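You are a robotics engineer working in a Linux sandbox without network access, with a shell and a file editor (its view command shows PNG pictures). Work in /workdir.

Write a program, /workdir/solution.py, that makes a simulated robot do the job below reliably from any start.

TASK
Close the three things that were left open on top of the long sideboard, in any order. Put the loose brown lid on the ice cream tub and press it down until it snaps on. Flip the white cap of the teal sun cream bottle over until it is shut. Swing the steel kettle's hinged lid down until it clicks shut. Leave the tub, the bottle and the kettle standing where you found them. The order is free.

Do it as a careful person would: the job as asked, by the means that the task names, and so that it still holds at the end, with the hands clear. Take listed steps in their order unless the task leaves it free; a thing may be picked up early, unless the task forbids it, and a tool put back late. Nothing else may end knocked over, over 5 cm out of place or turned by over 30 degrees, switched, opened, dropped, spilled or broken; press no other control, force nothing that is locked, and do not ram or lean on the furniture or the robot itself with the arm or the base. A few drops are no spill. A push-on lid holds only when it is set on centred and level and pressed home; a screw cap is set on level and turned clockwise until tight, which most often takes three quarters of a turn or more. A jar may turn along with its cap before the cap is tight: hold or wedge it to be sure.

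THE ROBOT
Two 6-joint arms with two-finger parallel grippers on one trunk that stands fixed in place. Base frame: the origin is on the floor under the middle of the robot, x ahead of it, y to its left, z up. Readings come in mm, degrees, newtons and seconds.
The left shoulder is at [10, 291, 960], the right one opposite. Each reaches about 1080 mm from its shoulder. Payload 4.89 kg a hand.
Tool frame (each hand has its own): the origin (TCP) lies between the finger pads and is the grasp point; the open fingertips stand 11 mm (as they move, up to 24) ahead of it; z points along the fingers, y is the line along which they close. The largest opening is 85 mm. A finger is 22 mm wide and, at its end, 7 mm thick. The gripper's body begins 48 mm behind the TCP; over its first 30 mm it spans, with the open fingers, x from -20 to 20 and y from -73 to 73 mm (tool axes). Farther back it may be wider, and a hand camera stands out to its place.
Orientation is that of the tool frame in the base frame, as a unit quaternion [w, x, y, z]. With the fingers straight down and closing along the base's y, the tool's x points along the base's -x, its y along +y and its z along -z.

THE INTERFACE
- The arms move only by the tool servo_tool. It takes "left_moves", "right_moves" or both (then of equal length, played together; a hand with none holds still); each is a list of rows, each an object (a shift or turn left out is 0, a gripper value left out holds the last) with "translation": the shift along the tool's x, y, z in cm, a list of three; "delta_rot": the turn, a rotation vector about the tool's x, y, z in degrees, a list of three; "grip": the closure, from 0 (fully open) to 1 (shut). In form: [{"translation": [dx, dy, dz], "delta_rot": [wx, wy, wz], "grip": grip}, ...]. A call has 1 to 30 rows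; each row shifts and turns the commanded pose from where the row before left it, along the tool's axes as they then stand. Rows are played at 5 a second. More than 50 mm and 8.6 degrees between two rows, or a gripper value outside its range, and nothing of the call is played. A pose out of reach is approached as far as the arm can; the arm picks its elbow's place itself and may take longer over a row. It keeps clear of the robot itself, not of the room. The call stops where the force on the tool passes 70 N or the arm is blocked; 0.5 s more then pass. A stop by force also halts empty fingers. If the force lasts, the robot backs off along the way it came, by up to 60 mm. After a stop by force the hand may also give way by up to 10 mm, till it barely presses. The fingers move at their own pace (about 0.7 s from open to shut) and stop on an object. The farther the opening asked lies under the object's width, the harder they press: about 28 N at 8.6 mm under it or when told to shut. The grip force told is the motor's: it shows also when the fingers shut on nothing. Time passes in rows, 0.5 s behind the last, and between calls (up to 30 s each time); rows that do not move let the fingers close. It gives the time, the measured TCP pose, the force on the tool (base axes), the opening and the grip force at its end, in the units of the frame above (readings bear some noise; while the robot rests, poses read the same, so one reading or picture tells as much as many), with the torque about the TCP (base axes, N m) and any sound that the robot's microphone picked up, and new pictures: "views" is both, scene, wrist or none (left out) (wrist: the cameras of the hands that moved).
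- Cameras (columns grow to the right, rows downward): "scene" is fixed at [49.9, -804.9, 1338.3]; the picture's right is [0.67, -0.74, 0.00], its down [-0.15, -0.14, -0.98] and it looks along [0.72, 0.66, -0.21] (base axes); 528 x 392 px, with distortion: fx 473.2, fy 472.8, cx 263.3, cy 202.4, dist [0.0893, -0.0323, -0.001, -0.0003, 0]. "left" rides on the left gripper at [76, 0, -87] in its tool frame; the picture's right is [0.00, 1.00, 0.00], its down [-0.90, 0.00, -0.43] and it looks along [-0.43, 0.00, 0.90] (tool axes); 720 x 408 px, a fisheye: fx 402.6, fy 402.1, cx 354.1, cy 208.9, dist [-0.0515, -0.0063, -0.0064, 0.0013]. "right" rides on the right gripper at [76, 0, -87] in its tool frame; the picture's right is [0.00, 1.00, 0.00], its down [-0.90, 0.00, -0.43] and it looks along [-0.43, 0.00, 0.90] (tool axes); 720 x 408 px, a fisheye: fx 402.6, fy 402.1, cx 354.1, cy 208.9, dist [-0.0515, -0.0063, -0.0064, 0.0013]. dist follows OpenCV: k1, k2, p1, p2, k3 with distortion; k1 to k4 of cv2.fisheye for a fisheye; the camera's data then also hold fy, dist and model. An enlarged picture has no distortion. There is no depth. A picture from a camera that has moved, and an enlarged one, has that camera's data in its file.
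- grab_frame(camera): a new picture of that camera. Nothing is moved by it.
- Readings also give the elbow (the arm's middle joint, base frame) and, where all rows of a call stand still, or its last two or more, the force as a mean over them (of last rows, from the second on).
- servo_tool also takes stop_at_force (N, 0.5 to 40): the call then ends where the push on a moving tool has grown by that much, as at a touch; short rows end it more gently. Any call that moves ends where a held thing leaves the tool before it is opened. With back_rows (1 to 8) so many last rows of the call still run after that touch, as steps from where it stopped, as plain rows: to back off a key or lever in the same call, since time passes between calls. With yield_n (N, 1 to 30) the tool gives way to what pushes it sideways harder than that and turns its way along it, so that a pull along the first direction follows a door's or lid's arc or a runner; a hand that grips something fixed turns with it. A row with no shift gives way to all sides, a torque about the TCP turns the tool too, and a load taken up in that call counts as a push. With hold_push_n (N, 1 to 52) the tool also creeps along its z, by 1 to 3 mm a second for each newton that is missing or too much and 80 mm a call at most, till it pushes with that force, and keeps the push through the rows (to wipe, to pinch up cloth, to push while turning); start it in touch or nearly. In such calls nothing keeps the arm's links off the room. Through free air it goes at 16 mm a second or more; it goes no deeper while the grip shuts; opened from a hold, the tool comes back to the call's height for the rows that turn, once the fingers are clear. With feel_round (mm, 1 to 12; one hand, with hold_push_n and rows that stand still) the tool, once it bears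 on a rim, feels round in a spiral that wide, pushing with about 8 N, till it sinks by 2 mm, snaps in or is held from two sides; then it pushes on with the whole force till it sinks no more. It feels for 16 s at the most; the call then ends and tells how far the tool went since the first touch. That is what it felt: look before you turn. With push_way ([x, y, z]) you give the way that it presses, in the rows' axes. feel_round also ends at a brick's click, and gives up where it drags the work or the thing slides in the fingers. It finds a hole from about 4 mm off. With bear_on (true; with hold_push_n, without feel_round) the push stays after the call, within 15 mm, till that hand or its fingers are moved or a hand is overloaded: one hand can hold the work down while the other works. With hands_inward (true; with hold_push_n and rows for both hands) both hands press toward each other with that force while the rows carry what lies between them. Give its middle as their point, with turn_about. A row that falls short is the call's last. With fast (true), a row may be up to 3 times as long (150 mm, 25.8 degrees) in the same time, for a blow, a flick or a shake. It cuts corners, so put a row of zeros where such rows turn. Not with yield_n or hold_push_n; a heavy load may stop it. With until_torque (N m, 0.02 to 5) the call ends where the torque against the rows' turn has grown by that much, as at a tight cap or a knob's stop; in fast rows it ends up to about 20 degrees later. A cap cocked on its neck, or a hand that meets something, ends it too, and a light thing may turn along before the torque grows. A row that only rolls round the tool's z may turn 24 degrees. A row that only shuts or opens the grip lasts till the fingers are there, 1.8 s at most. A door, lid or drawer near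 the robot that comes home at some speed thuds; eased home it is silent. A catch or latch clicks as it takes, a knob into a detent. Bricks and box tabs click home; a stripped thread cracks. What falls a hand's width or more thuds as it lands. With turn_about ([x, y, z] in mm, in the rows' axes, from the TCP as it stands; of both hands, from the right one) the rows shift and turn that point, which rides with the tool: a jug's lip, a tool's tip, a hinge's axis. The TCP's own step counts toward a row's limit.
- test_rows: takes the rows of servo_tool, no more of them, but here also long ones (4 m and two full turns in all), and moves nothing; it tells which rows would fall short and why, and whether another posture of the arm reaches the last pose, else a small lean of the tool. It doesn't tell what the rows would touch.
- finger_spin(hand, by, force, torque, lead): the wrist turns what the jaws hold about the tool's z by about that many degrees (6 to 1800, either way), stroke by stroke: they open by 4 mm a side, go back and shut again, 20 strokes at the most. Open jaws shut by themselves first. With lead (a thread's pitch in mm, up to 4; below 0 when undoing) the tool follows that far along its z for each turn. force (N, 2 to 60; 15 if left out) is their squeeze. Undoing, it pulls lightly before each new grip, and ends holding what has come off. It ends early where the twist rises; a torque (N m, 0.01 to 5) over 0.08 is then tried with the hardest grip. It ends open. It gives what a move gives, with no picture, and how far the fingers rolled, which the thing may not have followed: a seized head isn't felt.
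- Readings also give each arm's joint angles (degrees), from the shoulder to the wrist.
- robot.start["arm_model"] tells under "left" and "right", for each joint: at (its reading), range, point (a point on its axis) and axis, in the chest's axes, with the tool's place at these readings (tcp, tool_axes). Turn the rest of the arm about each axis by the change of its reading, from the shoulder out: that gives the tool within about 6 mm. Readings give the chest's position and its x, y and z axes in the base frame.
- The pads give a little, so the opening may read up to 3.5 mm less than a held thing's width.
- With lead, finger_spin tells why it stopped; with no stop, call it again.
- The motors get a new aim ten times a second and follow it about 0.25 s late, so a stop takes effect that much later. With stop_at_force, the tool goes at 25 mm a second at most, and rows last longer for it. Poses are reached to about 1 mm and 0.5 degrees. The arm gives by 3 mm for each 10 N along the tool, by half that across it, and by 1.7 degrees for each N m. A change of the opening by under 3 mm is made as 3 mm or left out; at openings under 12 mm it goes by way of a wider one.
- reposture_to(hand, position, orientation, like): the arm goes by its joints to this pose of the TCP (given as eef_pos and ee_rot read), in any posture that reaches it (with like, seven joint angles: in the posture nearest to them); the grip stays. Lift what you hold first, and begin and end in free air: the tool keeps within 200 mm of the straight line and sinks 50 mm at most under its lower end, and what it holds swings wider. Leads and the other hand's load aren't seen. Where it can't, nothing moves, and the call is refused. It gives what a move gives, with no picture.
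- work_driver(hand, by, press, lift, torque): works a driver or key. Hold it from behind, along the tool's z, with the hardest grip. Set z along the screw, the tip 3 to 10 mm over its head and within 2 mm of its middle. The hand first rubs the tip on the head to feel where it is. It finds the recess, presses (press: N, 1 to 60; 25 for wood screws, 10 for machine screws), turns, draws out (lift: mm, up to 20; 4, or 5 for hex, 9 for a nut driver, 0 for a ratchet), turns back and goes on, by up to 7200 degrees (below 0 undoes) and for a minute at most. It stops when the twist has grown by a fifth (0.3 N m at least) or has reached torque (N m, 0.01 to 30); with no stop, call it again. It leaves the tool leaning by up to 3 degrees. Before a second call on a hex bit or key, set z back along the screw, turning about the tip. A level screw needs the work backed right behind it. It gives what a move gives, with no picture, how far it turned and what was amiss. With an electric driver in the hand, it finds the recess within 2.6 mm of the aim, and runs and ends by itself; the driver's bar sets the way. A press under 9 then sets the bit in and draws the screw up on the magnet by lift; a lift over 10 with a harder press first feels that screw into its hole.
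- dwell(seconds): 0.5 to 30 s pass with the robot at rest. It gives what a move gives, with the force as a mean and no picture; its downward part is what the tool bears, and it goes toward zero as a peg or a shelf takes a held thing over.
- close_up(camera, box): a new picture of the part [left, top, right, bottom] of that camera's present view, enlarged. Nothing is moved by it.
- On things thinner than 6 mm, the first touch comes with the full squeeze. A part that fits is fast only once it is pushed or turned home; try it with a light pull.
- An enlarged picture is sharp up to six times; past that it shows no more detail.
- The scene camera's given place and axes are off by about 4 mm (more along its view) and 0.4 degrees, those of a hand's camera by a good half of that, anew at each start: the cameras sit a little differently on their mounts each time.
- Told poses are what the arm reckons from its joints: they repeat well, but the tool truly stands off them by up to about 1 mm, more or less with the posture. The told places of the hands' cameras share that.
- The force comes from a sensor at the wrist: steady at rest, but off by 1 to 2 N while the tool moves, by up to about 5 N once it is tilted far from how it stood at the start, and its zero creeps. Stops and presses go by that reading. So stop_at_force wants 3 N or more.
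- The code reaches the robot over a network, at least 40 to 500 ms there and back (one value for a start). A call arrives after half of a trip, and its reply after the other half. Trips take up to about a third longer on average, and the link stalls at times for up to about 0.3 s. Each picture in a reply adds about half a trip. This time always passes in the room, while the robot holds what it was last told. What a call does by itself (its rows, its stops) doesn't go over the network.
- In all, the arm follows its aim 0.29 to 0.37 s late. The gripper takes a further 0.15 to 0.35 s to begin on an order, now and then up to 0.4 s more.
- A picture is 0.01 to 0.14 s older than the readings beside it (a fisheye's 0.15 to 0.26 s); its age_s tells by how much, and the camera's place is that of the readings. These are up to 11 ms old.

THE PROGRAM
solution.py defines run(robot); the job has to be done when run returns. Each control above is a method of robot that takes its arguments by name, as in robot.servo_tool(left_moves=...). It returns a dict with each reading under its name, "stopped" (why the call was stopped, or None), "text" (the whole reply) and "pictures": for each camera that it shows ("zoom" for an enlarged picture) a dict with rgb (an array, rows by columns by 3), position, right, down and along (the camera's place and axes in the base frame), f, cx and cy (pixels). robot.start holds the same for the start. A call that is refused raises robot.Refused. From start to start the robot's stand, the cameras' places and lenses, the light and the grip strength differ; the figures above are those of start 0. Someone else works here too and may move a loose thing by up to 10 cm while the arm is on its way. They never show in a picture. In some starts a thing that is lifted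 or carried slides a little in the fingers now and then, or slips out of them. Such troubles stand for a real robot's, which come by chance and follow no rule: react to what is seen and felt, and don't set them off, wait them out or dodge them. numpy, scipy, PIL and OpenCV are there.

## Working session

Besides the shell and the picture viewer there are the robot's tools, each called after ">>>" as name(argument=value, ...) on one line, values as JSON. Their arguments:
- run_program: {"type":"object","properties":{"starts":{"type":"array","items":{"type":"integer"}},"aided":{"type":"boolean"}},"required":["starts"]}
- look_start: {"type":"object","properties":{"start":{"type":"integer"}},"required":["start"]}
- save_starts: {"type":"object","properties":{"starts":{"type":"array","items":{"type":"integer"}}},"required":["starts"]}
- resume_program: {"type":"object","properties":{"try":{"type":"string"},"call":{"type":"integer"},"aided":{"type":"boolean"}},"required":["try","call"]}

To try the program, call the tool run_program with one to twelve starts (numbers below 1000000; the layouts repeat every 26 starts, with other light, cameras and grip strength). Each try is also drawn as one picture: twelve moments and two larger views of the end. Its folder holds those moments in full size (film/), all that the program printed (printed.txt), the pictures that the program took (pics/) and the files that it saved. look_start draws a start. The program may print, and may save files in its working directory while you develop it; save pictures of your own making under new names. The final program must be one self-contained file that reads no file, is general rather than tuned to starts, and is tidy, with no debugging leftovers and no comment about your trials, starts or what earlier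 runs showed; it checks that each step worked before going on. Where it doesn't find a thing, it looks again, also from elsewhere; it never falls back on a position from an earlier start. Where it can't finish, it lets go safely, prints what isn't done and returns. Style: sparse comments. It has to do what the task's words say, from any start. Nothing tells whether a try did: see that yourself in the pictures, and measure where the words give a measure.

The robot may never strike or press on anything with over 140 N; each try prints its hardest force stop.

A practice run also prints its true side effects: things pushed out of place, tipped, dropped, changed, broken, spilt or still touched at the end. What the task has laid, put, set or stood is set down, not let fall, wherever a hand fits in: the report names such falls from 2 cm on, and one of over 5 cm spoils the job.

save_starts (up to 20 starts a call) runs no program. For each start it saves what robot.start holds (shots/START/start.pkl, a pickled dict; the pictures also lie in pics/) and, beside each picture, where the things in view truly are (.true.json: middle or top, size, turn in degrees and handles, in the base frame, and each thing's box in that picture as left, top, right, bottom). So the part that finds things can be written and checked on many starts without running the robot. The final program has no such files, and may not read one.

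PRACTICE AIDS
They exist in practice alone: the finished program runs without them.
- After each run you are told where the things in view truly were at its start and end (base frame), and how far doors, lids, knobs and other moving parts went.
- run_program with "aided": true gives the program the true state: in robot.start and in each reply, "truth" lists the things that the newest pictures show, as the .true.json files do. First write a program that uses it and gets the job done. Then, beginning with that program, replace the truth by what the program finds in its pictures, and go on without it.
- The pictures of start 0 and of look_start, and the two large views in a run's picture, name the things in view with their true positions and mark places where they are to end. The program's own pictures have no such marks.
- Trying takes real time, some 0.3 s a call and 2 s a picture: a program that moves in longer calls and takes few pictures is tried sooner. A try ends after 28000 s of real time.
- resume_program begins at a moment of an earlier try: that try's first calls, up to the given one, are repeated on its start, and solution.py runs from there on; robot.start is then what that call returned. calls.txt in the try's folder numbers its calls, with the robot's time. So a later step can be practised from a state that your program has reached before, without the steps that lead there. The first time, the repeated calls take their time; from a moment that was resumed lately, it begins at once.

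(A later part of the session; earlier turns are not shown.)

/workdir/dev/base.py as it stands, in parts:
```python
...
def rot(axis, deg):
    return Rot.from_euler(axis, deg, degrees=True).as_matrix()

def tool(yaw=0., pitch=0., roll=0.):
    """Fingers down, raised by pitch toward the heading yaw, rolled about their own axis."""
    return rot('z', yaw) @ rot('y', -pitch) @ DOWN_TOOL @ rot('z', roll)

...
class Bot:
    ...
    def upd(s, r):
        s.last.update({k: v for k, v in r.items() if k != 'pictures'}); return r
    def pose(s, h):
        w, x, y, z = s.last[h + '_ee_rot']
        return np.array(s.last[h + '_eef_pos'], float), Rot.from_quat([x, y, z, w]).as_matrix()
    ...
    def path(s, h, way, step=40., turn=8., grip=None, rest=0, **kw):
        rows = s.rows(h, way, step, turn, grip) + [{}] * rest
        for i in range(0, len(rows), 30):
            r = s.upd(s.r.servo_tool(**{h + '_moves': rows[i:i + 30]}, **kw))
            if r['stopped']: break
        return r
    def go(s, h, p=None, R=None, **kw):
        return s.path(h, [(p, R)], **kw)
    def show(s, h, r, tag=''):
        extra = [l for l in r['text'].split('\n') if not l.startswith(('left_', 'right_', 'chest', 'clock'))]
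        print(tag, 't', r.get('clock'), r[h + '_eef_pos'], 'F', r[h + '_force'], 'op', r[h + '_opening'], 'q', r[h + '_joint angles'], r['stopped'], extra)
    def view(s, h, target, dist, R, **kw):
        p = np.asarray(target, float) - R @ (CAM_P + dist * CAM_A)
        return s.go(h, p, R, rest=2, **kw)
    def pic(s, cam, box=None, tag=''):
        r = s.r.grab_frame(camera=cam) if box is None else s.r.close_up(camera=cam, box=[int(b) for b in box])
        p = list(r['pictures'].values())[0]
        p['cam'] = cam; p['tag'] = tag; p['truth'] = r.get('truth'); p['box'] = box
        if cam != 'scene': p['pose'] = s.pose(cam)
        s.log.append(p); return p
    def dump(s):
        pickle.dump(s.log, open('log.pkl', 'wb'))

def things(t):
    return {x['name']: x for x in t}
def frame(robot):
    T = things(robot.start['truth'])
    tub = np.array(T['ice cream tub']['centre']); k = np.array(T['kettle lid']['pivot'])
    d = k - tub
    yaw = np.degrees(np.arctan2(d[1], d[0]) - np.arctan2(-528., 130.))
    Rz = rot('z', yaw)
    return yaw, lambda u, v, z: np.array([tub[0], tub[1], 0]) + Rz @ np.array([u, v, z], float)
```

View /workdir/v/a.png

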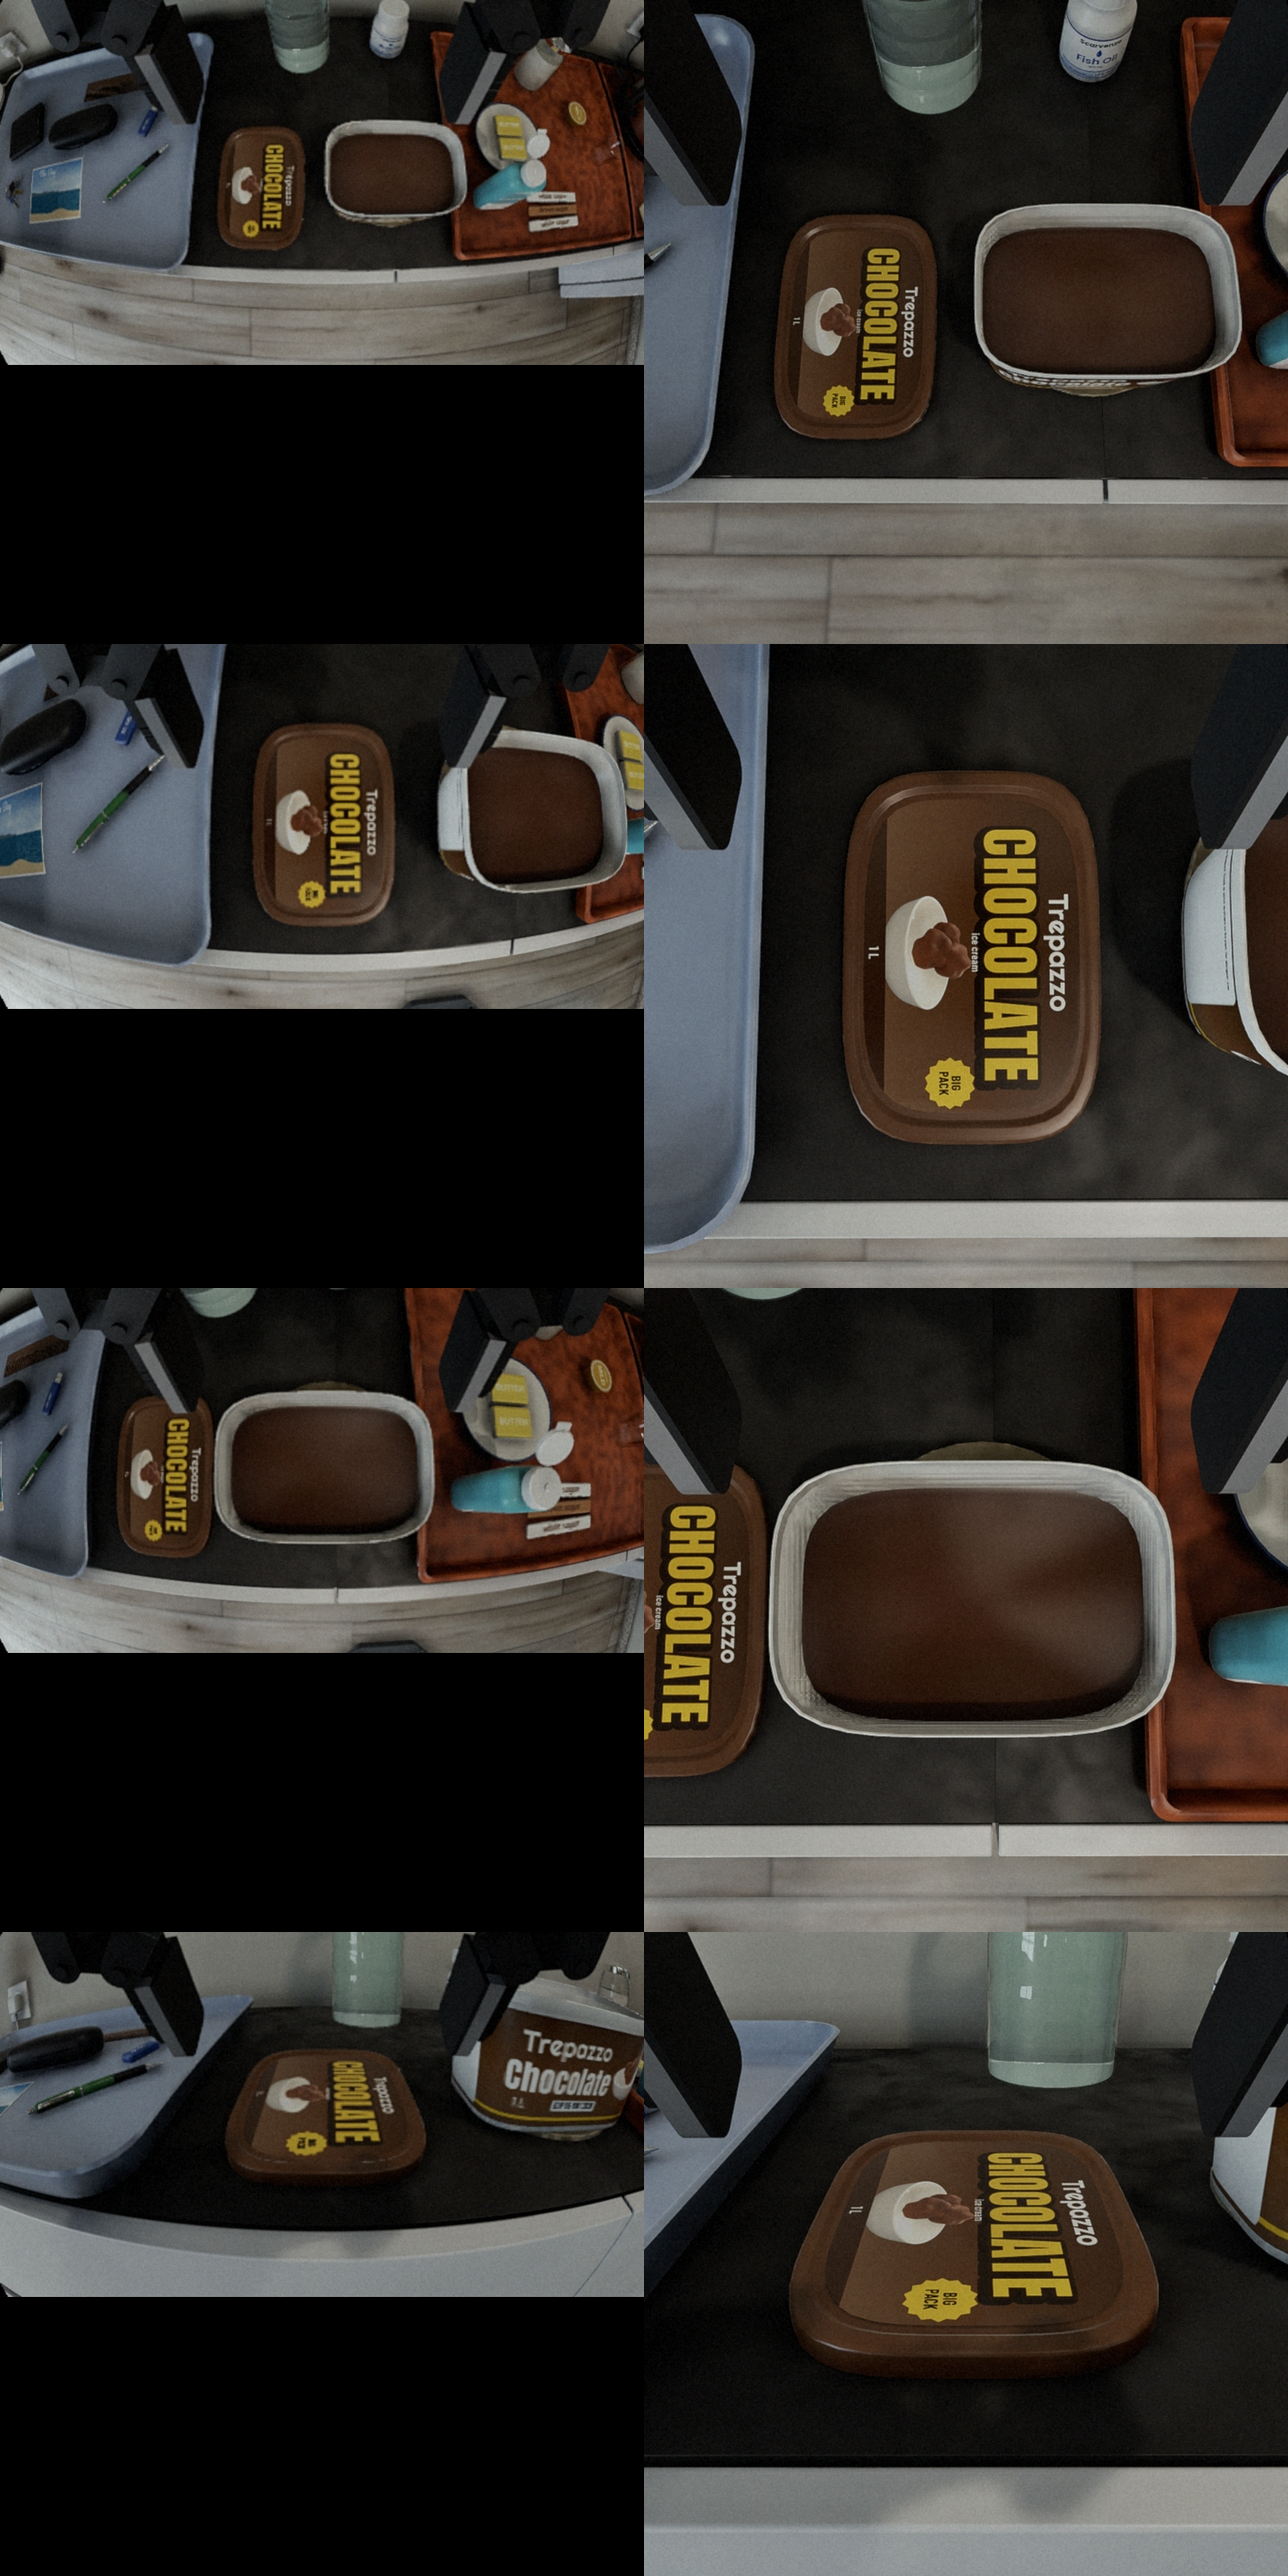

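View /workdir/v/b.png

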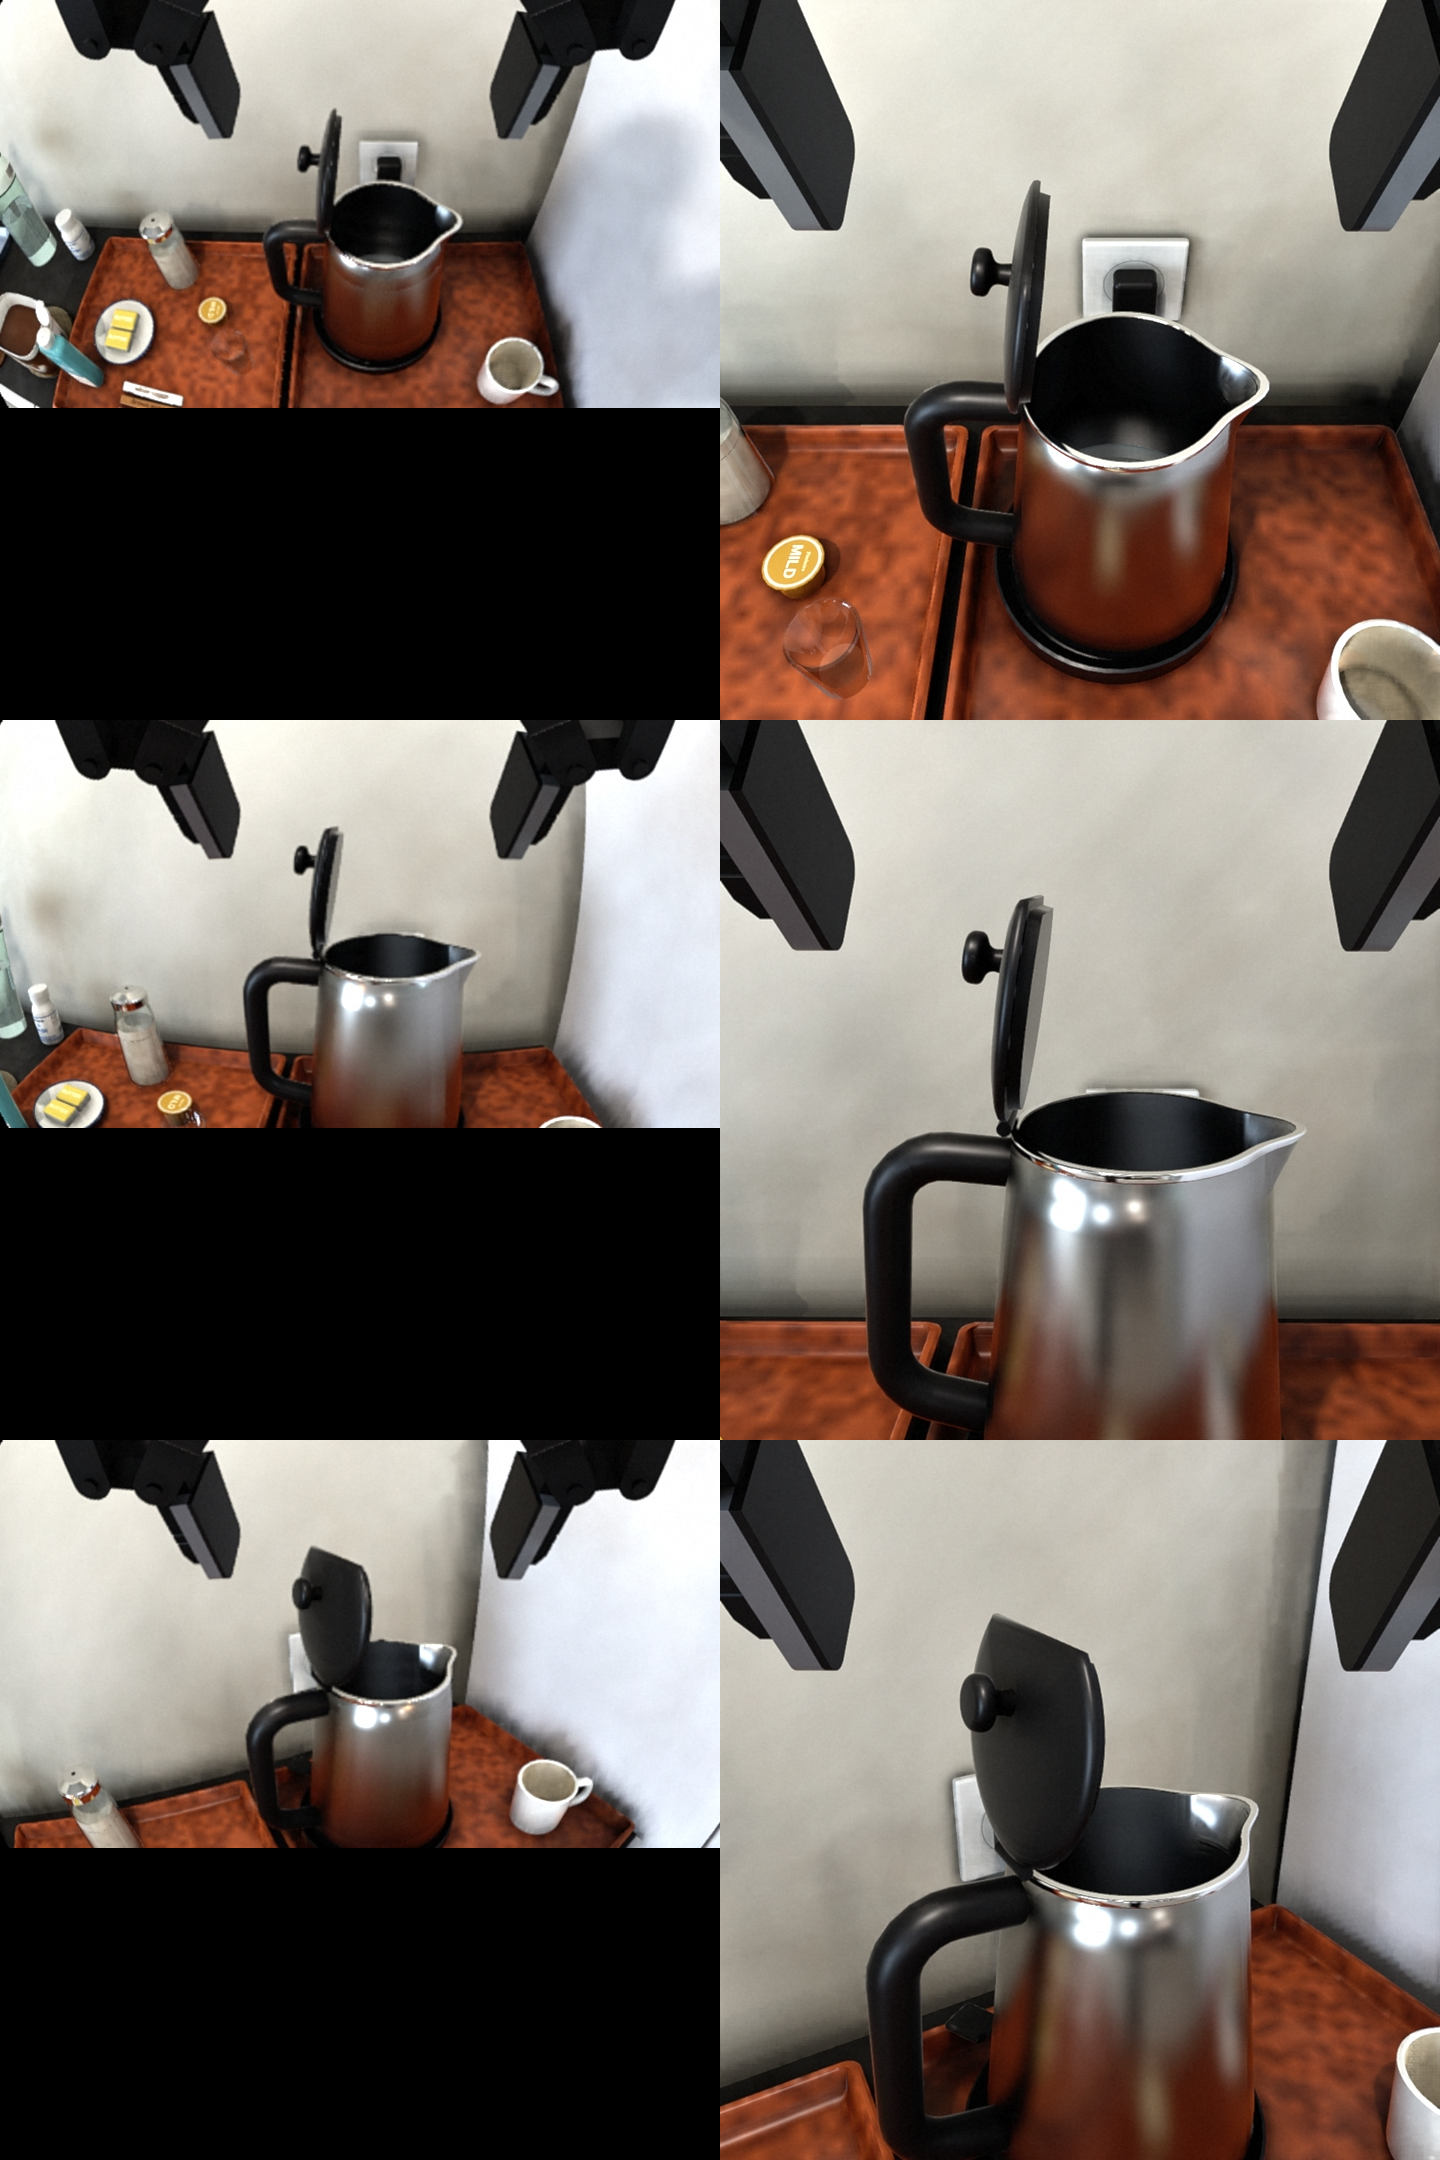

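View /workdir/v/c.png

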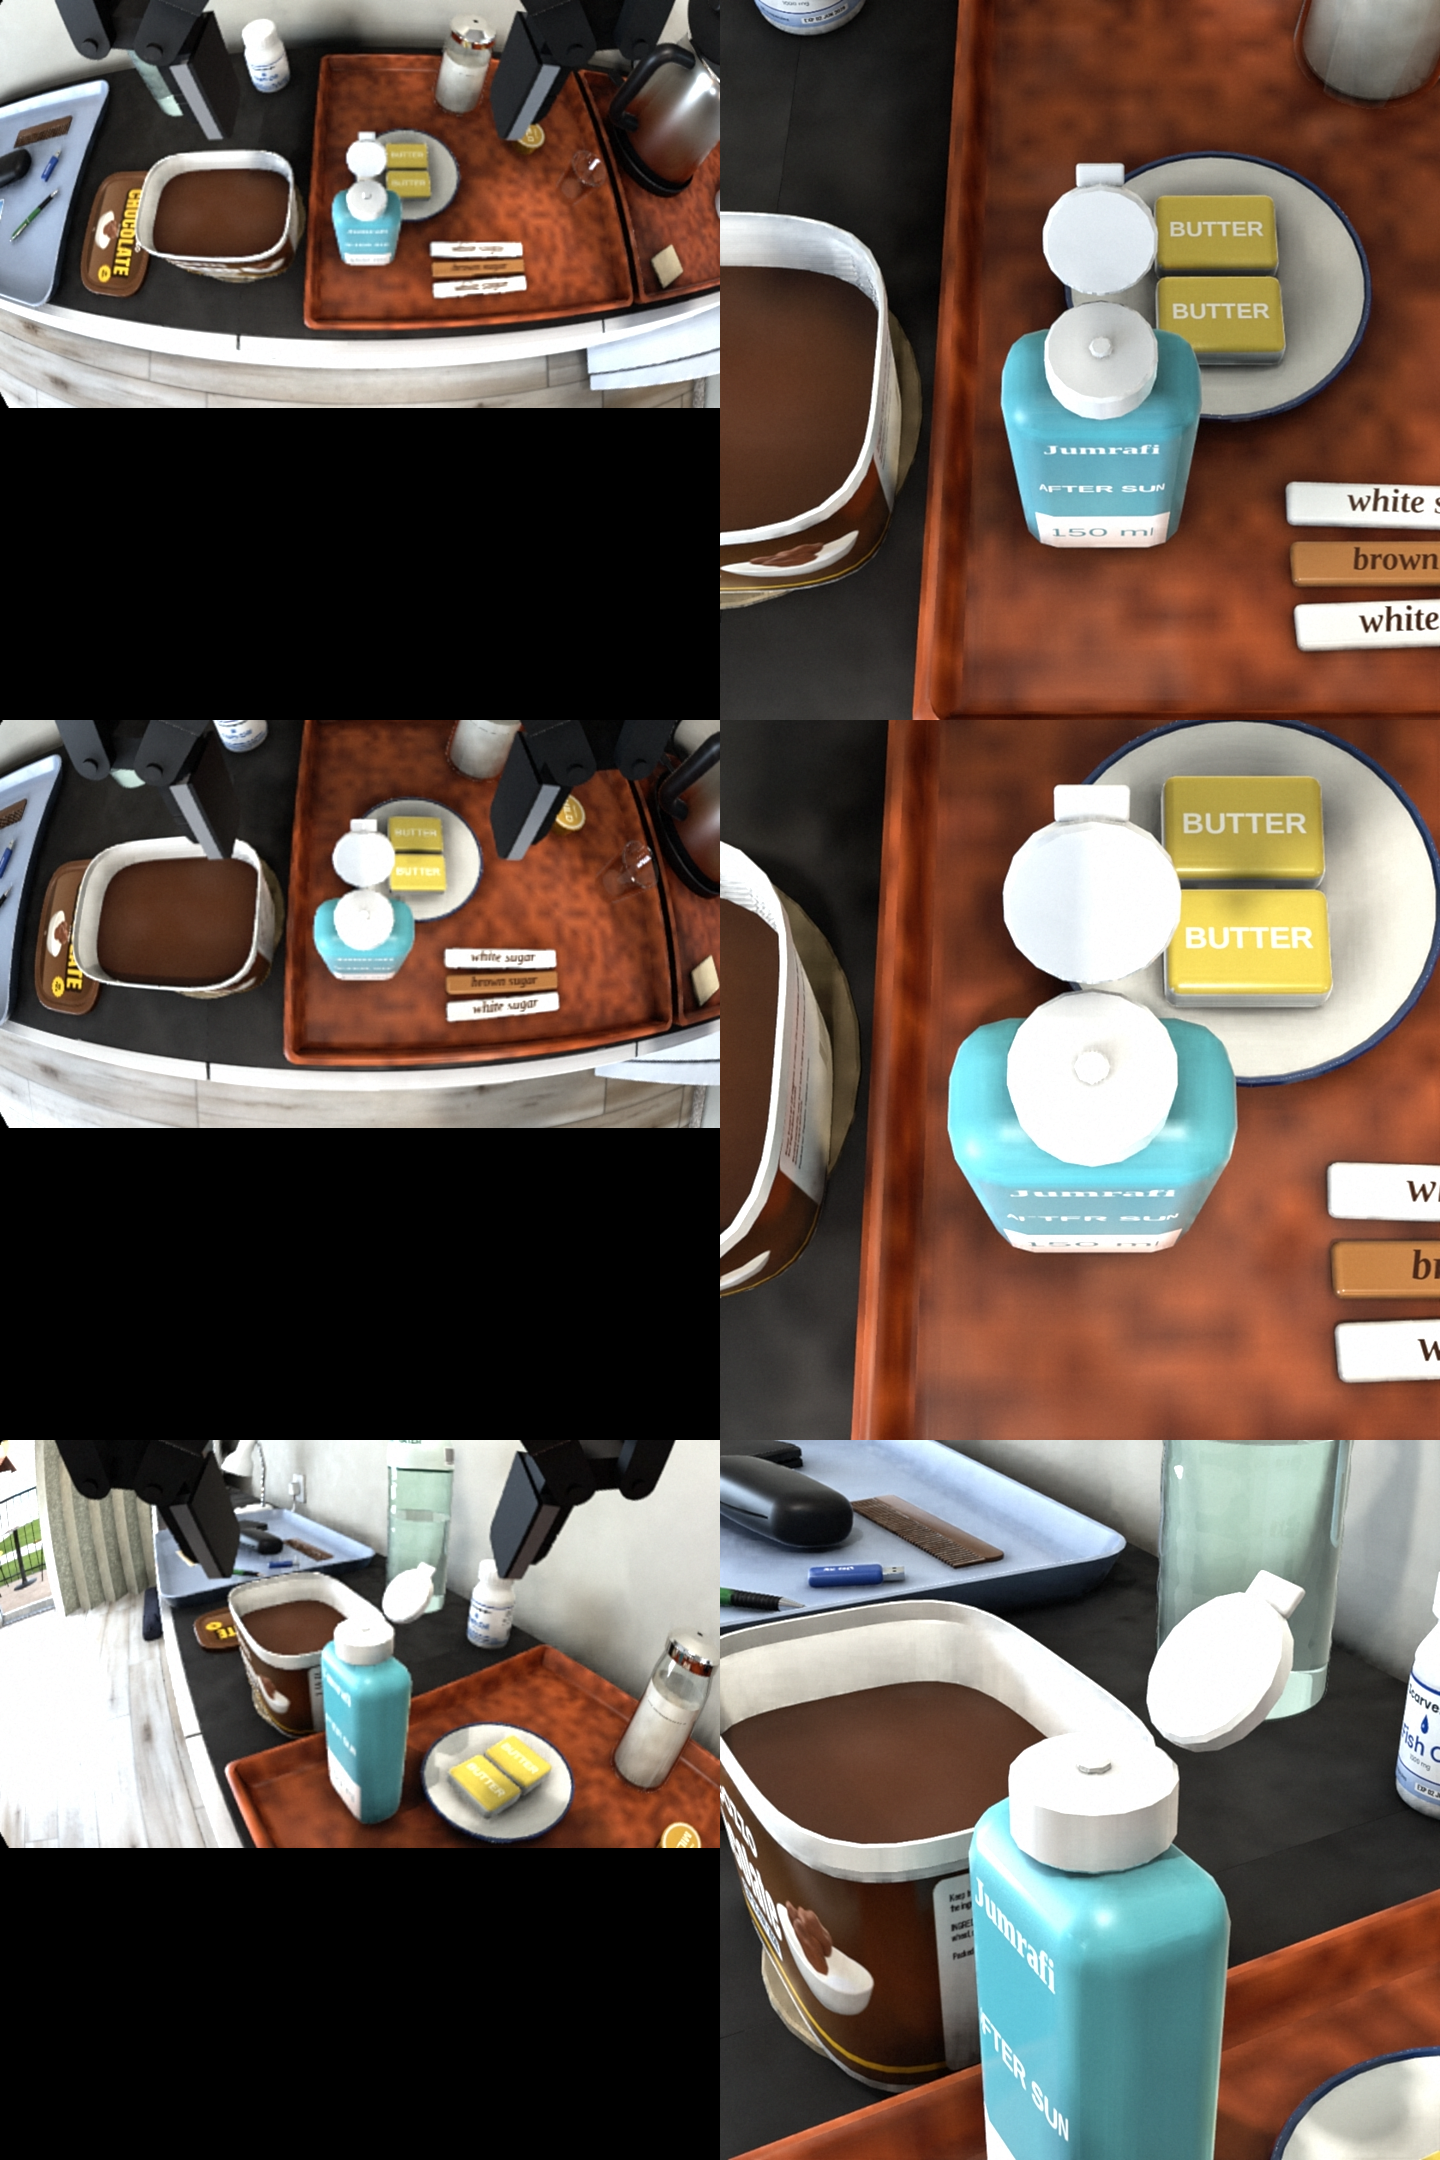

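```bash
cd /workdir; cat >> dev/base.py <<'E'
def state(r):
    o=[]
    for x in r.get('truth') or []:
        n=x['name']
        if n in('flip cap','kettle lid'): o.append(f"{n[:4]} {x['now']} {[int(v) for v in x['pivot']]}")
        if n in('sun cream bottle','ice cream tub') or (n=='lid' and x['size'][0]>100): o.append(f"{n[:3]} {[int(v) for v in x['centre']]} y{x.get('yaw')} t{x.get('tilt')}")
    return ' | '.join(o)
def brief(h,r,tag=''):
    extra = [l for l in r['text'].split('\n') if not l.startswith(('left', 'right', 'chest', 'clock'))]
    print(tag, r[h+'_eef_pos'],'F',r[h+'_force'],'op',r[h+'_opening'],r['stopped'] or '',extra or '',state(r))
E
cat > dev/e2.py <<'E'
def run(robot):
    b=Bot(robot); yaw,W=frame(robot); print(yaw)
    T=things(robot.start['truth'])
    try:
        h='left'
        b.view(h,W(0,80,830),450,tool(yaw,-10)); b.pic(h)
        for g in (0,0.5,1):
            b.go(h,W(-100,90,900) if 0 else W(0,170,850),tool(yaw),grip=g,rest=3)
            r=b.go(h,W(0,170,790),stop_at_force=4,step=3); brief(h,r,'touch')
            r=b.upd(robot.dwell(seconds=.5)); brief(h,r,'dwell')
        print(r['text'])
        b.go(h,W(0,170,1050))
        h='right'
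        P=np.array(T['kettle lid']['pivot']); Rz=rot('z',yaw); R=tool(yaw,40)
        def at(a,rr,n,side=-28):
            a=np.radians(a); d=Rz@[0,-np.cos(a),np.sin(a)]; nn=Rz@[0,np.sin(a),np.cos(a)]
            return P+rr*d+n*nn+side*Rz[:,0]-R[:,2]*16
        r=b.path(h,[(at(82,78,60,-100)+[0,0,60],R),(at(82,78,45),R)],grip=1); brief(h,r)
        for a in (82,70,55,40,25,12):
            r=b.go(h,at(a,78,20),step=8,rest=2); brief(h,r,a)
        b.pic('scene',[280,110,380,200]);b.pic(h)
        for f in (4,6,10,10):
            r=b.go(h,b.pose(h)[0]-[0,0,30],step=2,stop_at_force=f); brief(h,r,f)
        b.pic('scene',[280,110,380,200]);b.pic(h)
        r=b.go(h,b.pose(h)[0]+[-60,0,80]); brief(h,r)
        b.view(h,W(130,-570,1040),330,tool(yaw,50),grip=0); b.pic(h,[180,100,540,304])
        h='left'
        P=np.array(T['flip cap']['pivot']); R=tool(yaw)
        def tip(u,z): return P+Rz@[u+11,0,z+24]
        r=b.path(h,[(tip(35,80),R),(tip(35,14),R)],step=20,rest=2); brief(h,r)
        b.pic(h)
        for u,z in [(26,14),(22,17),(16,20),(10,22),(4,23),(-2,23),(-8,22),(-14,20),(-19,17),(-23,13)]:
            r=b.go(h,tip(u,z),R,step=3,rest=2); brief(h,r,(u,z))
        b.pic('scene',[230,220,300,290])
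        for f in (3,4,6,6):
            r=b.go(h,b.pose(h)[0]-[0,0,12],step=1,stop_at_force=f); brief(h,r,f)
        r=b.go(h,b.pose(h)[0]+[0,0,60],rest=2); brief(h,r); b.pic(h)
    finally: b.dump()
E
cat dev/base.py dev/e2.py > solution.py
```

```text
(no output)
```

>>> run_program(starts=[24], aided=true)

```text
start 24: the program ran to its end; ended at 90 s after 49 calls; force stops 0; side effects: none; picture: runs/006_start24/film.png
truly, at the start (base frame, mm): ice cream tub middle [737.0, 196.0, 839.0], turned -90.0 degrees; flip cap middle [742.0, 46.0, 948.0], turned to 130.0 degrees (shut 0.0, open 130.0); kettle lid middle [863.0, -342.0, 1069.0], turned to 81.8 degrees (shut 0.0, open 82.0)
truly, at the end (base frame, mm): ice cream tub middle [737.0, 196.0, 839.0], turned -90.0 degrees; flip cap middle [715.0, 46.0, 938.0], turned to 0.0 degrees (shut 0.0, open 130.0); kettle lid middle [863.0, -391.0, 1012.0], turned to -0.0 degrees (shut 0.0, open 82.0); sun cream bottle middle [716.0, 46.0, 866.0], turned -90.0 degrees; portion pack middle [787.0, 1.0, 812.0], turned -90.0 degrees; portion pack middle [824.0, 0.0, 812.0], turned -90.0 degrees; saucer middle [806.0, 1.0, 804.0], turned 180.0 degrees; sugar stick middle [715.0, -74.0, 800.0], turned -92.0 degrees; sugar stick middle [694.0, -74.0, 800.0], turned -90.0 degrees; sugar stick middle [673.0, -74.0, 800.0], turned -88.0 degrees; sugar tray middle [810.0, -79.0, 804.0], turned -90.0 degrees; round table mat middle [757.0, 191.0, 792.0], turned 180.0 degrees; sugar pourer middle [930.0, -75.0, 864.0], turned 180.0 degrees; lid middle [972.0, 179.0, 880.0], turned -90.0 degrees; kettle middle [863.0, -363.0, 911.0], turned 90.0 degrees; coffee capsule middle [855.0, -155.0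, 810.0], turned 180.0 degrees
truly, parts that move: flip cap turns from 0 (shut) to 130 (open) degrees: 130 at the start, 0 to 130 on the way, 0 at the end; kettle lid turns from 0 (shut) to 82 (open) degrees: 81.8 at the start, -0 to 81.8 on the way, -0 at the end; china drawer slides from 0 (shut) to 303 (open) mm: 0 at the start, 0 to 0 on the way, 0 at the end; kettle switch turns from 0 (shut) to 14 (open) degrees: 0 at the start, 0 to 0 on the way, 0 at the end
) [723.0, 45.6, 977.5] F [0.4, -0.1, 0.0] op 0.0   ice [737, 196, 839] y-90.0 t0 | flip 32.5 [731, 46, 937] | kett -0.0 [864, -333, 1012] | sun [716, 46, 866] y-90.0 t0
(-23, 13) [718.9, 45.8, 974.1] F [0.3, 0.1, 0.2] op 0.0   ice [737, 196, 839] y-90.0 t0 | flip 21.5 [731, 46, 937] | kett -0.0 [864, -333, 1012] | sun [716, 46, 866] y-90.0 t0
3 [718.9, 45.8, 967.4] F [0.3, 0.1, 1.4] op 0.0 stopped in row 11 (left hand): the force on the tool changed by as much as was asked; the commanded pose now lies on the row's line, as far along as the tool got ["stopped in row 11 (left hand): the force on the tool changed by as much as was asked; the commanded pose now lies on the row's line, as far along as the tool got"] ice [737, 196, 839] y-90.0 t0 | flip 6.4 [731, 46, 937] | kett -0.0 [864, -333, 1012] | sun [716, 46, 866] y-90.0 t0
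4 [718.8, 45.8, 967.2] F [0.2, -0.3, 1.8] op 0.0 stopped in row 5 (left hand): the force on the tool changed by as much as was asked; the commanded pose now lies on the row's line, as far along as the tool got ["stopped in row 5 (left hand): the force on the tool changed by as much as was asked; the commanded pose now lies on the row's line, as far along as the tool got"] ice [737, 196, 839] y-90.0 t0 | flip 6.1 [731, 46, 937] | kett -0.0 [864, -333, 1012] | sun [716, 46, 866] y-90.0 t0
6 [718.5, 45.7, 964.9] F [0.3, -0.4, 1.1] op 0.0 stopped in row 8 (left hand): the force on the tool changed by as much as was asked; the commanded pose now lies on the row's line, as far along as the tool got ['heard: click', "stopped in row 8 (left hand): the force on the tool changed by as much as was asked; the commanded pose now lies on the row's line, as far along as the tool got"] ice [737, 196, 839] y-90.0 t0 | flip 0.3 [731, 46, 937] | kett -0.0 [864, -333, 1012] | sun [716, 46, 866] y-90.0 t0
6 [718.6, 45.7, 964.9] F [-0.1, -0.4, 0.6] op 0.0 stopped in row 5 (left hand): the force on the tool changed by as much as was asked; the commanded pose now lies on the row's line, as far along as the tool got ["stopped in row 5 (left hand): the force on the tool changed by as much as was asked; the commanded pose now lies on the row's line, as far along as the tool got"] ice [737, 196, 839] y-90.0 t0 | flip 0.2 [731, 46, 937] | kett -0.0 [864, -333, 1012] | sun [716, 46, 866] y-90.0 t0
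 [718.8, 45.9, 1024.9] F [0.2, -0.1, -0.6] op 0.0   ice [737, 196, 839] y-90.0 t0 | flip 0.0 [731, 46, 937] | kett -0.0 [864, -333, 1012] | sun [716, 46, 866] y-90.0 t0
```

```bash
cd /workdir; sed -i "s/('left', 'right', 'chest', 'clock'))\]/('left', 'right', 'chest', 'clock','stopped'))]/; s/r\['stopped'\] or '',extra/(r['stopped'] or '')[:70],extra/" dev/base.py; sed 's/stopped in row[^;]*; the commanded pose now lies on the row.s line, as far along as the tool got/STOP/g; s/ice \[737, 196, 839\] y-90.0 t0 |//; s/lid \[738, 366, 795\] y180.0 t0//' runs/006_start24/printed.txt | cut -c1-220
```

```text
-0.33196945179978155
touch [737.5, 366.2, 810.5] F [0.1, -0.9, 2.1] op 85.3 STOP ["STOP"]  flip 130.0 [731, 46, 937] | kett 81.8 [864, -333, 1012] |  | sun [716, 46, 866] y-90.0 t0
dwell [737.5, 366.3, 810.5] F [0.4, -0.5, 0.6] op 85.3    flip 130.0 [731, 46, 937] | kett 81.8 [864, -333, 1012] |  | sun [716, 46, 866] y-90.0 t0
touch [738.6, 365.6, 821.6] F [-1.3, 0.0, 2.9] op 42.5 STOP ["STOP"]  flip 130.0 [731, 46, 937] | kett 81.8 [864, -333, 1012] |  | sun [716, 46, 866] y-90.0 t0
dwell [738.6, 365.6, 821.6] F [-0.1, -0.4, 0.2] op 42.5    flip 130.0 [731, 46, 937] | kett 81.8 [864, -333, 1012] |  | sun [716, 46, 866] y-90.0 t0
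touch [738.0, 365.8, 823.4] F [-0.1, -0.6, 0.8] op 0.0 STOP ["STOP"]  flip 130.0 [731, 46, 937] | kett 81.8 [864, -333, 1012] |  | sun [716, 46, 866] y-90.0 t0
dwell [738.0, 365.8, 823.4] F [0.0, -0.4, 0.4] op 0.0    flip 130.0 [731, 46, 937] | kett 81.8 [864, -333, 1012] |  | sun [716, 46, 866] y-90.0 t0
clock: 24.1
left_eef_pos: [738.0, 365.8, 823.4]
left_ee_rot: [-0.001, -0.001, 1.0, -0.001]
left_force: [0.0, -0.4, 0.4]
left_mean force: [0.08, -0.43, 0.33]
left_torque: [0.04, 0.0, 0.0]
left_opening: 0.0
left_gripper_force: 17.8
left_joint angles: [-6.8, 36.7, 0.0, 90.2, 126.8, 89.9, -6.8]
left_elbow: [313.0, 443.0, 1300.8]
right_eef_pos: [431.9, -196.0, 1249.2]
right_ee_rot: [0.0, 0.0, 1.0, 0.0]
right_force: [0.9, -0.7, 0.5]
right_mean force: [0.85, -0.69, 0.33]
right_torque: [0.1, 0.12, 0.0]
right_opening: 85.3
right_gripper_force: 0.0
right_joint angles: [13.1, -8.5, 0.0, 82.1, 73.6, 90.0, 13.1]
right_elbow: [-2.9, -427.2, 1380.0]
chest position: [-0.1, 0.0, 959.9]
chest axes: [[1.0, 0.0, 0.0], [0.0, 1.0, 0.0], [0.0, 0.0, 1.0]]
 [825.5, -298.9, 1108.3] F [-0.3, 1.6, -2.0] op 0.0    flip 130.0 [731, 46, 937] | kett 81.8 [864, -333, 1012] | 
82 [825.8, -324.6, 1103.9] F [0.7, 1.6, -1.4] op 0.0    flip 130.0 [731, 46, 937] | kett 81.8 [864, -333, 1012] | 
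70 [825.4, -340.1, 1103.7] F [0.0, 1.6, -1.1] op 0.0    flip 130.0 [731, 46, 937] | kett 2.9 [864, -333, 1012] | 
55 [825.9, -361.3, 1099.9] F [0.9, 1.2, -1.2] op 0.0    flip 130.0 [731, 46, 937] | kett 2.9 [864, -333, 1012] | 
40 [825.5, -379.6, 1090.4] F [0.2, 1.4, -0.8] op 0.0    flip 130.0 [731, 46, 937] | kett 2.9 [864, -333, 1012] | 
25 [825.0, -394.3, 1075.0] F [0.6, 1.3, -0.6] op 0.0    flip 130.0 [731, 46, 937] | kett 2.9 [864, -333, 1012] | 
12 [825.4, -406.1, 1059.7] F [-0.9, 1.8, -0.8] op 0.0    flip 130.0 [731, 46, 937] | kett 2.9 [864, -333, 1012] | 
4 [824.9, -405.8, 1046.3] F [0.5, 1.7, 0.2] op 0.0 STOP ["STOP"]  flip 130.0 [731, 46, 937] | kett 2.7 [864, -333, 1012] | 
6 [824.8, -405.8, 1046.1] F [1.1, 1.7, 1.4] op 0.0 STOP ["STOP"]  flip 130.0 [731, 46, 937] | kett 2.6 [864, -333, 1012] | 
10 [824.7, -405.9, 1042.9] F [-0.2, 2.0, 1.0] op 0.0 STOP ['heard: click', "STOP"]  flip 130.0 [731, 46, 937] | kett -0.0 [864, -333, 1012] | 
10 [824.4, -405.7, 1042.8] F [0.7, 1.9, 0.3] op 0.0 STOP ["STOP"]  flip 130.0 [731, 46, 937] | kett -0.0 [863, -333, 1012] | 
 [765.9, -405.5, 1123.3] F [1.0, 1.7, -1.5] op 0.0    flip 130.0 [731, 46, 937] | kett -0.0 [864, -333, 1012] | 
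 [776.9, 46.1, 974.5] F [0.0, -0.1, -0.2] op 0.0    flip 130.0 [731, 46, 937] | kett -0.0 [864, -333, 1012] | sun [716, 46, 866] y-90.0 t0
(26, 14) [768.1, 45.8, 975.1] F [0.1, -0.3, -0.4] op 0.0    flip 130.0 [731, 46, 937] | kett -0.0 [864, -333, 1012] | sun [716, 46, 866] y-90.0 t0
(22, 17) [763.3, 46.0, 977.2] F [-0.1, -0.2, -0.5] op 0.0    flip 123.9 [731, 46, 937] | kett -0.0 [864, -333, 1012] | sun [716, 46, 866] y-90.0 t0
(16, 20) [758.1, 46.0, 981.7] F [0.2, -0.5, -0.2] op 0.0    flip 113.0 [731, 46, 937] | kett -0.0 [864, -333, 1012] | sun [716, 46, 866] y-90.0 t0
(10, 22) [752.1, 45.3, 982.5] F [-0.1, 0.0, 0.0] op 0.0    flip 101.9 [731, 46, 937] | kett -0.0 [864, -333, 1012] | sun [716, 46, 866] y-90.0 t0
(4, 23) [746.1, 46.2, 984.1] F [0.6, -0.3, -0.5] op 0.0    flip 91.2 [731, 46, 937] | kett -0.0 [864, -333, 1012] | sun [716, 46, 866] y-90.0 t0
(-2, 23) [740.4, 46.2, 983.9] F [0.0, 0.0, -0.5] op 0.0    flip 76.3 [731, 46, 937] | kett -0.0 [864, -333, 1012] | sun [716, 46, 866] y-90.0 t0
(-8, 22) [733.4, 45.7, 983.1] F [0.2, -0.2, -0.6] op 0.0    flip 59.5 [731, 46, 937] | kett -0.0 [864, -333, 1012] | sun [716, 46, 866] y-90.0 t0
(-14, 20) [728.4, 46.3, 981.2] F [0.5, 0.0, -0.1] op 0.0    flip 47.9 [731, 46, 937] | kett -0.0 [864, -333, 1012] | sun [716, 46, 866] y-90.0 t0
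(-19, 17) [723.0, 45.6, 977.5] F [0.4, -0.1, 0.0] op 0.0    flip 32.5 [731, 46, 937] | kett -0.0 [864, -333, 1012] | sun [716, 46, 866] y-90.0 t0
(-23, 13) [718.9, 45.8, 974.1] F [0.3, 0.1, 0.2] op 0.0    flip 21.5 [731, 46, 937] | kett -0.0 [864, -333, 1012] | sun [716, 46, 866] y-90.0 t0
3 [718.9, 45.8, 967.4] F [0.3, 0.1, 1.4] op 0.0 STOP ["STOP"]  flip 6.4 [731, 46, 937] | kett -0.0 [864, -333, 1012] | sun [716, 46, 866] y-90.0 t0
4 [718.8, 45.8, 967.2] F [0.2, -0.3, 1.8] op 0.0 STOP ["STOP"]  flip 6.1 [731, 46, 937] | kett -0.0 [864, -333, 1012] | sun [716, 46, 866] y-90.0 t0
6 [718.5, 45.7, 964.9] F [0.3, -0.4, 1.1] op 0.0 STOP ['heard: click', "STOP"]  flip 0.3 [731, 46, 937] | kett -0.0 [864, -333, 1012] | sun [716, 46, 866] y-90.0 t0
6 [718.6, 45.7, 964.9] F [-0.1, -0.4, 0.6] op 0.0 STOP ["STOP"]  flip 0.2 [731, 46, 937] | kett -0.0 [864, -333, 1012] | sun [716, 46, 866] y-90.0 t0
 [718.8, 45.9, 1024.9] F [0.2, -0.1, -0.6] op 0.0    flip 0.0 [731, 46, 937] | kett -0.0 [864, -333, 1012] | sun [716, 46, 866] y-90.0 t0
```

```bash
cd /workdir; cat > dev/kin.py <<'E'
import sys; sys.path.insert(0,'/workdir/dev')
from base import *
from scipy.optimize import least_squares
M=pickle.load(open('/workdir/shots/24/start.pkl','rb'))['arm_model']
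def fk(h,q):
    m=M[h]; R=np.eye(3); t=np.zeros(3); pts=[]
    for a,p,ax,v in zip(m['at'],m['point'],m['axis'],q):
        p=np.array(p); pts.append(R@p+t+[0,0,960])
        D=Rot.from_rotvec(np.array(ax)*np.radians(v-a)).as_matrix()
        t=t+R@(p-D@p); R=R@D
    return R@m['tcp']+t+[0,0,960], R@np.array(m['tool_axes']).T, np.array(pts)
def ik(h,p,R,q0):
    def f(q):
        a,A,_=fk(h,q); return np.r_[a-p,300*Rot.from_matrix(R.T@A).as_rotvec(),q[2]]
    s=least_squares(f,np.array(q0,float)); return s.x,np.linalg.norm(s.fun)
if __name__=='__main__':
    np.set_printoptions(precision=0,suppress=True,linewidth=200)
    for roll in (90,-90):
      for p,y in [([500,350,1000],0),([560,366,795],0),([560,366,795],35),([510,464,795],35),([620,250,795],35),([737,275,900],-55),([687,375,900],-50),([791,160,900],-62)]:
        q,e=ik('left',np.array(p),tool(y,90,roll),[0,50,0,115,75,-90,-roll])
        print(roll,p,y,q,round(e),fk('left',q)[2][3:].ravel())
E
python3 dev/kin.py
cat > dev/e3.py <<'E'
def run(robot):
    b=Bot(robot); yaw,W=frame(robot); print(yaw)
    try:
        h='left'
        b.view(h,W(0,80,830),450,tool(yaw,-10)); b.pic(h)
        b.go(h,W(-125,170,850),tool(yaw),grip=1,rest=3)
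        r=b.go(h,W(-125,170,795),stop_at_force=4,step=3); brief(h,r,'door top')
        b.go(h,W(-125,170,860),tool(yaw))
        b.go(h,W(10,170,850),tool(yaw),grip=0.15,rest=3)
        r=b.go(h,W(10,170,790),stop_at_force=4,step=3); brief(h,r,'touch')
        z=b.pose(h)[0][2]
        r=b.go(h,W(-30,170,z),hold_push_n=5,step=6); brief(h,r,'drag')
        z=b.pose(h)[0][2]
        r=b.go(h,W(-80,170,z),hold_push_n=5,step=6); brief(h,r,'drag')
        r=b.go(h,W(-80,170,900)); brief(h,r,'up')
        b.view(h,W(-90,170,795),300,tool(yaw,-10),grip=0); b.pic(h,[180,100,540,304])
        b.go(h,W(-250,200,1000),tool(yaw))
        R=tool(yaw+35,90,90); x,y,z,w=Rot.from_matrix(R).as_quat()
        r=b.upd(robot.reposture_to(hand=h,position=list(W(-230,140,950)),orientation=[w,x,y,z],like=[20,30,0,120,60,-45,-90])); b.show(h,r)
        b.pic(h)
    finally: b.dump()
E
cat dev/base.py dev/e3.py > solution.py
```

```text
90 [500, 350, 1000] 0 [-20. -17.   0. 150.  43. -70.  90.] 0 [ -56.  370. 1366.  214.  469. 1100.  258.  350. 1100.  358.  350. 1000.]
90 [560, 366, 795] 0 [-19.  40.   0. 147.  97. -71.  90.] 0 [ 323.  502. 1284.  277.  486.  895.  318.  366.  895.  418.  366.  795.]
90 [560, 366, 795] 35 [  11.   41.   -0.  131.   82. -136.   90.] 0 [ 330.  362. 1283.  385.  352.  895.  362.  227.  895.  444.  284.  795.]
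90 [510, 464, 795] 35 [  -9.   40.    0.  146.   96. -116.   90.] 0 [ 332.  457. 1285.  291.  451.  895.  312.  325.  895.  394.  382.  795.]
90 [620, 250, 795] 35 [  24.   46.   -0.  111.   67. -149.   90.] 0 [ 335.  289. 1256.  474.  227.  895.  422.  111.  895.  504.  168.  795.]
90 [737, 275, 900] -55 [-20.  38.  -0. 100.  48. -15.  90.] 0 [ 310.  504. 1293.  555.  593. 1000.  598.  473. 1000.  655.  391.  900.]
90 [687, 375, 900] -50 [-32.  34.  -0. 109.  53.  -8.  90.] 0 [ 264.  541. 1313.  463.  668. 1000.  531.  560. 1000.  596.  484.  900.]
90 [791, 160, 900] -62 [ -8.  46.  -0.  84.  40. -20.  90.] 0 [ 364.  457. 1255.  659.  499. 1000.  677.  374. 1000.  724.  285.  900.]
-90 [500, 350, 1000] 0 [-20. -17.   0. 150.  43. -70. 270.] 0 [ -56.  370. 1366.  214.  469. 1100.  258.  350. 1100.  358.  350. 1000.]
-90 [560, 366, 795] 0 [-19.  40.  -0. 147.  97. -71. 270.] 0 [ 323.  502. 1284.  277.  486.  895.  318.  366.  895.  418.  366.  795.]
-90 [560, 366, 795] 35 [  11.   41.   -0.  131.   82. -136.  270.] 0 [ 330.  362. 1283.  385.  352.  895.  362.  227.  895.  444.  285.  795.]
-90 [510, 464, 795] 35 [  -9.   40.   -0.  146.   96. -116.  270.] 0 [ 332.  457. 1285.  291.  451.  895.  312.  325.  895.  394.  383.  795.]
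-90 [620, 250, 795] 35 [  24.   46.    0.  111.   67. -149.  270.] 0 [ 335.  289. 1256.  474.  227.  895.  422.  111.  895.  504.  169.  795.]
-90 [737, 275, 900] -55 [-20.  38.  -0. 100.  48. -15. 270.] 0 [ 310.  504. 1293.  555.  593. 1000.  598.  473. 1000.  656.  391.  900.]
-90 [687, 375, 900] -50 [-32.  34.  -0. 109.  53.  -8. 270.] 0 [ 264.  541. 1313.  463.  668. 1000.  531.  560. 1000.  596.  484.  900.]
-90 [791, 160, 900] -62 [ -8.  46.  -0.  84.  40. -20. 270.] 0 [ 364.  457. 1255.  659.  499. 1000.  677.  374. 1000.  724.  285.  900.]
```

```bash
cd /workdir; sed -i 's/R=tool(yaw+35,90,90)/R=tool(yaw+0,90,90)/; s/like=\[20,30,0,120,60,-45,-90\]/like=[0,20,0,130,60,-90,90]/; s/W(-230,140,950)/W(-130,170,1000)/; s/W(-250,200,1000)/W(-180,170,1000)/' dev/e3.py; cat dev/base.py dev/e3.py > solution.py
```

```text
(no output)
```

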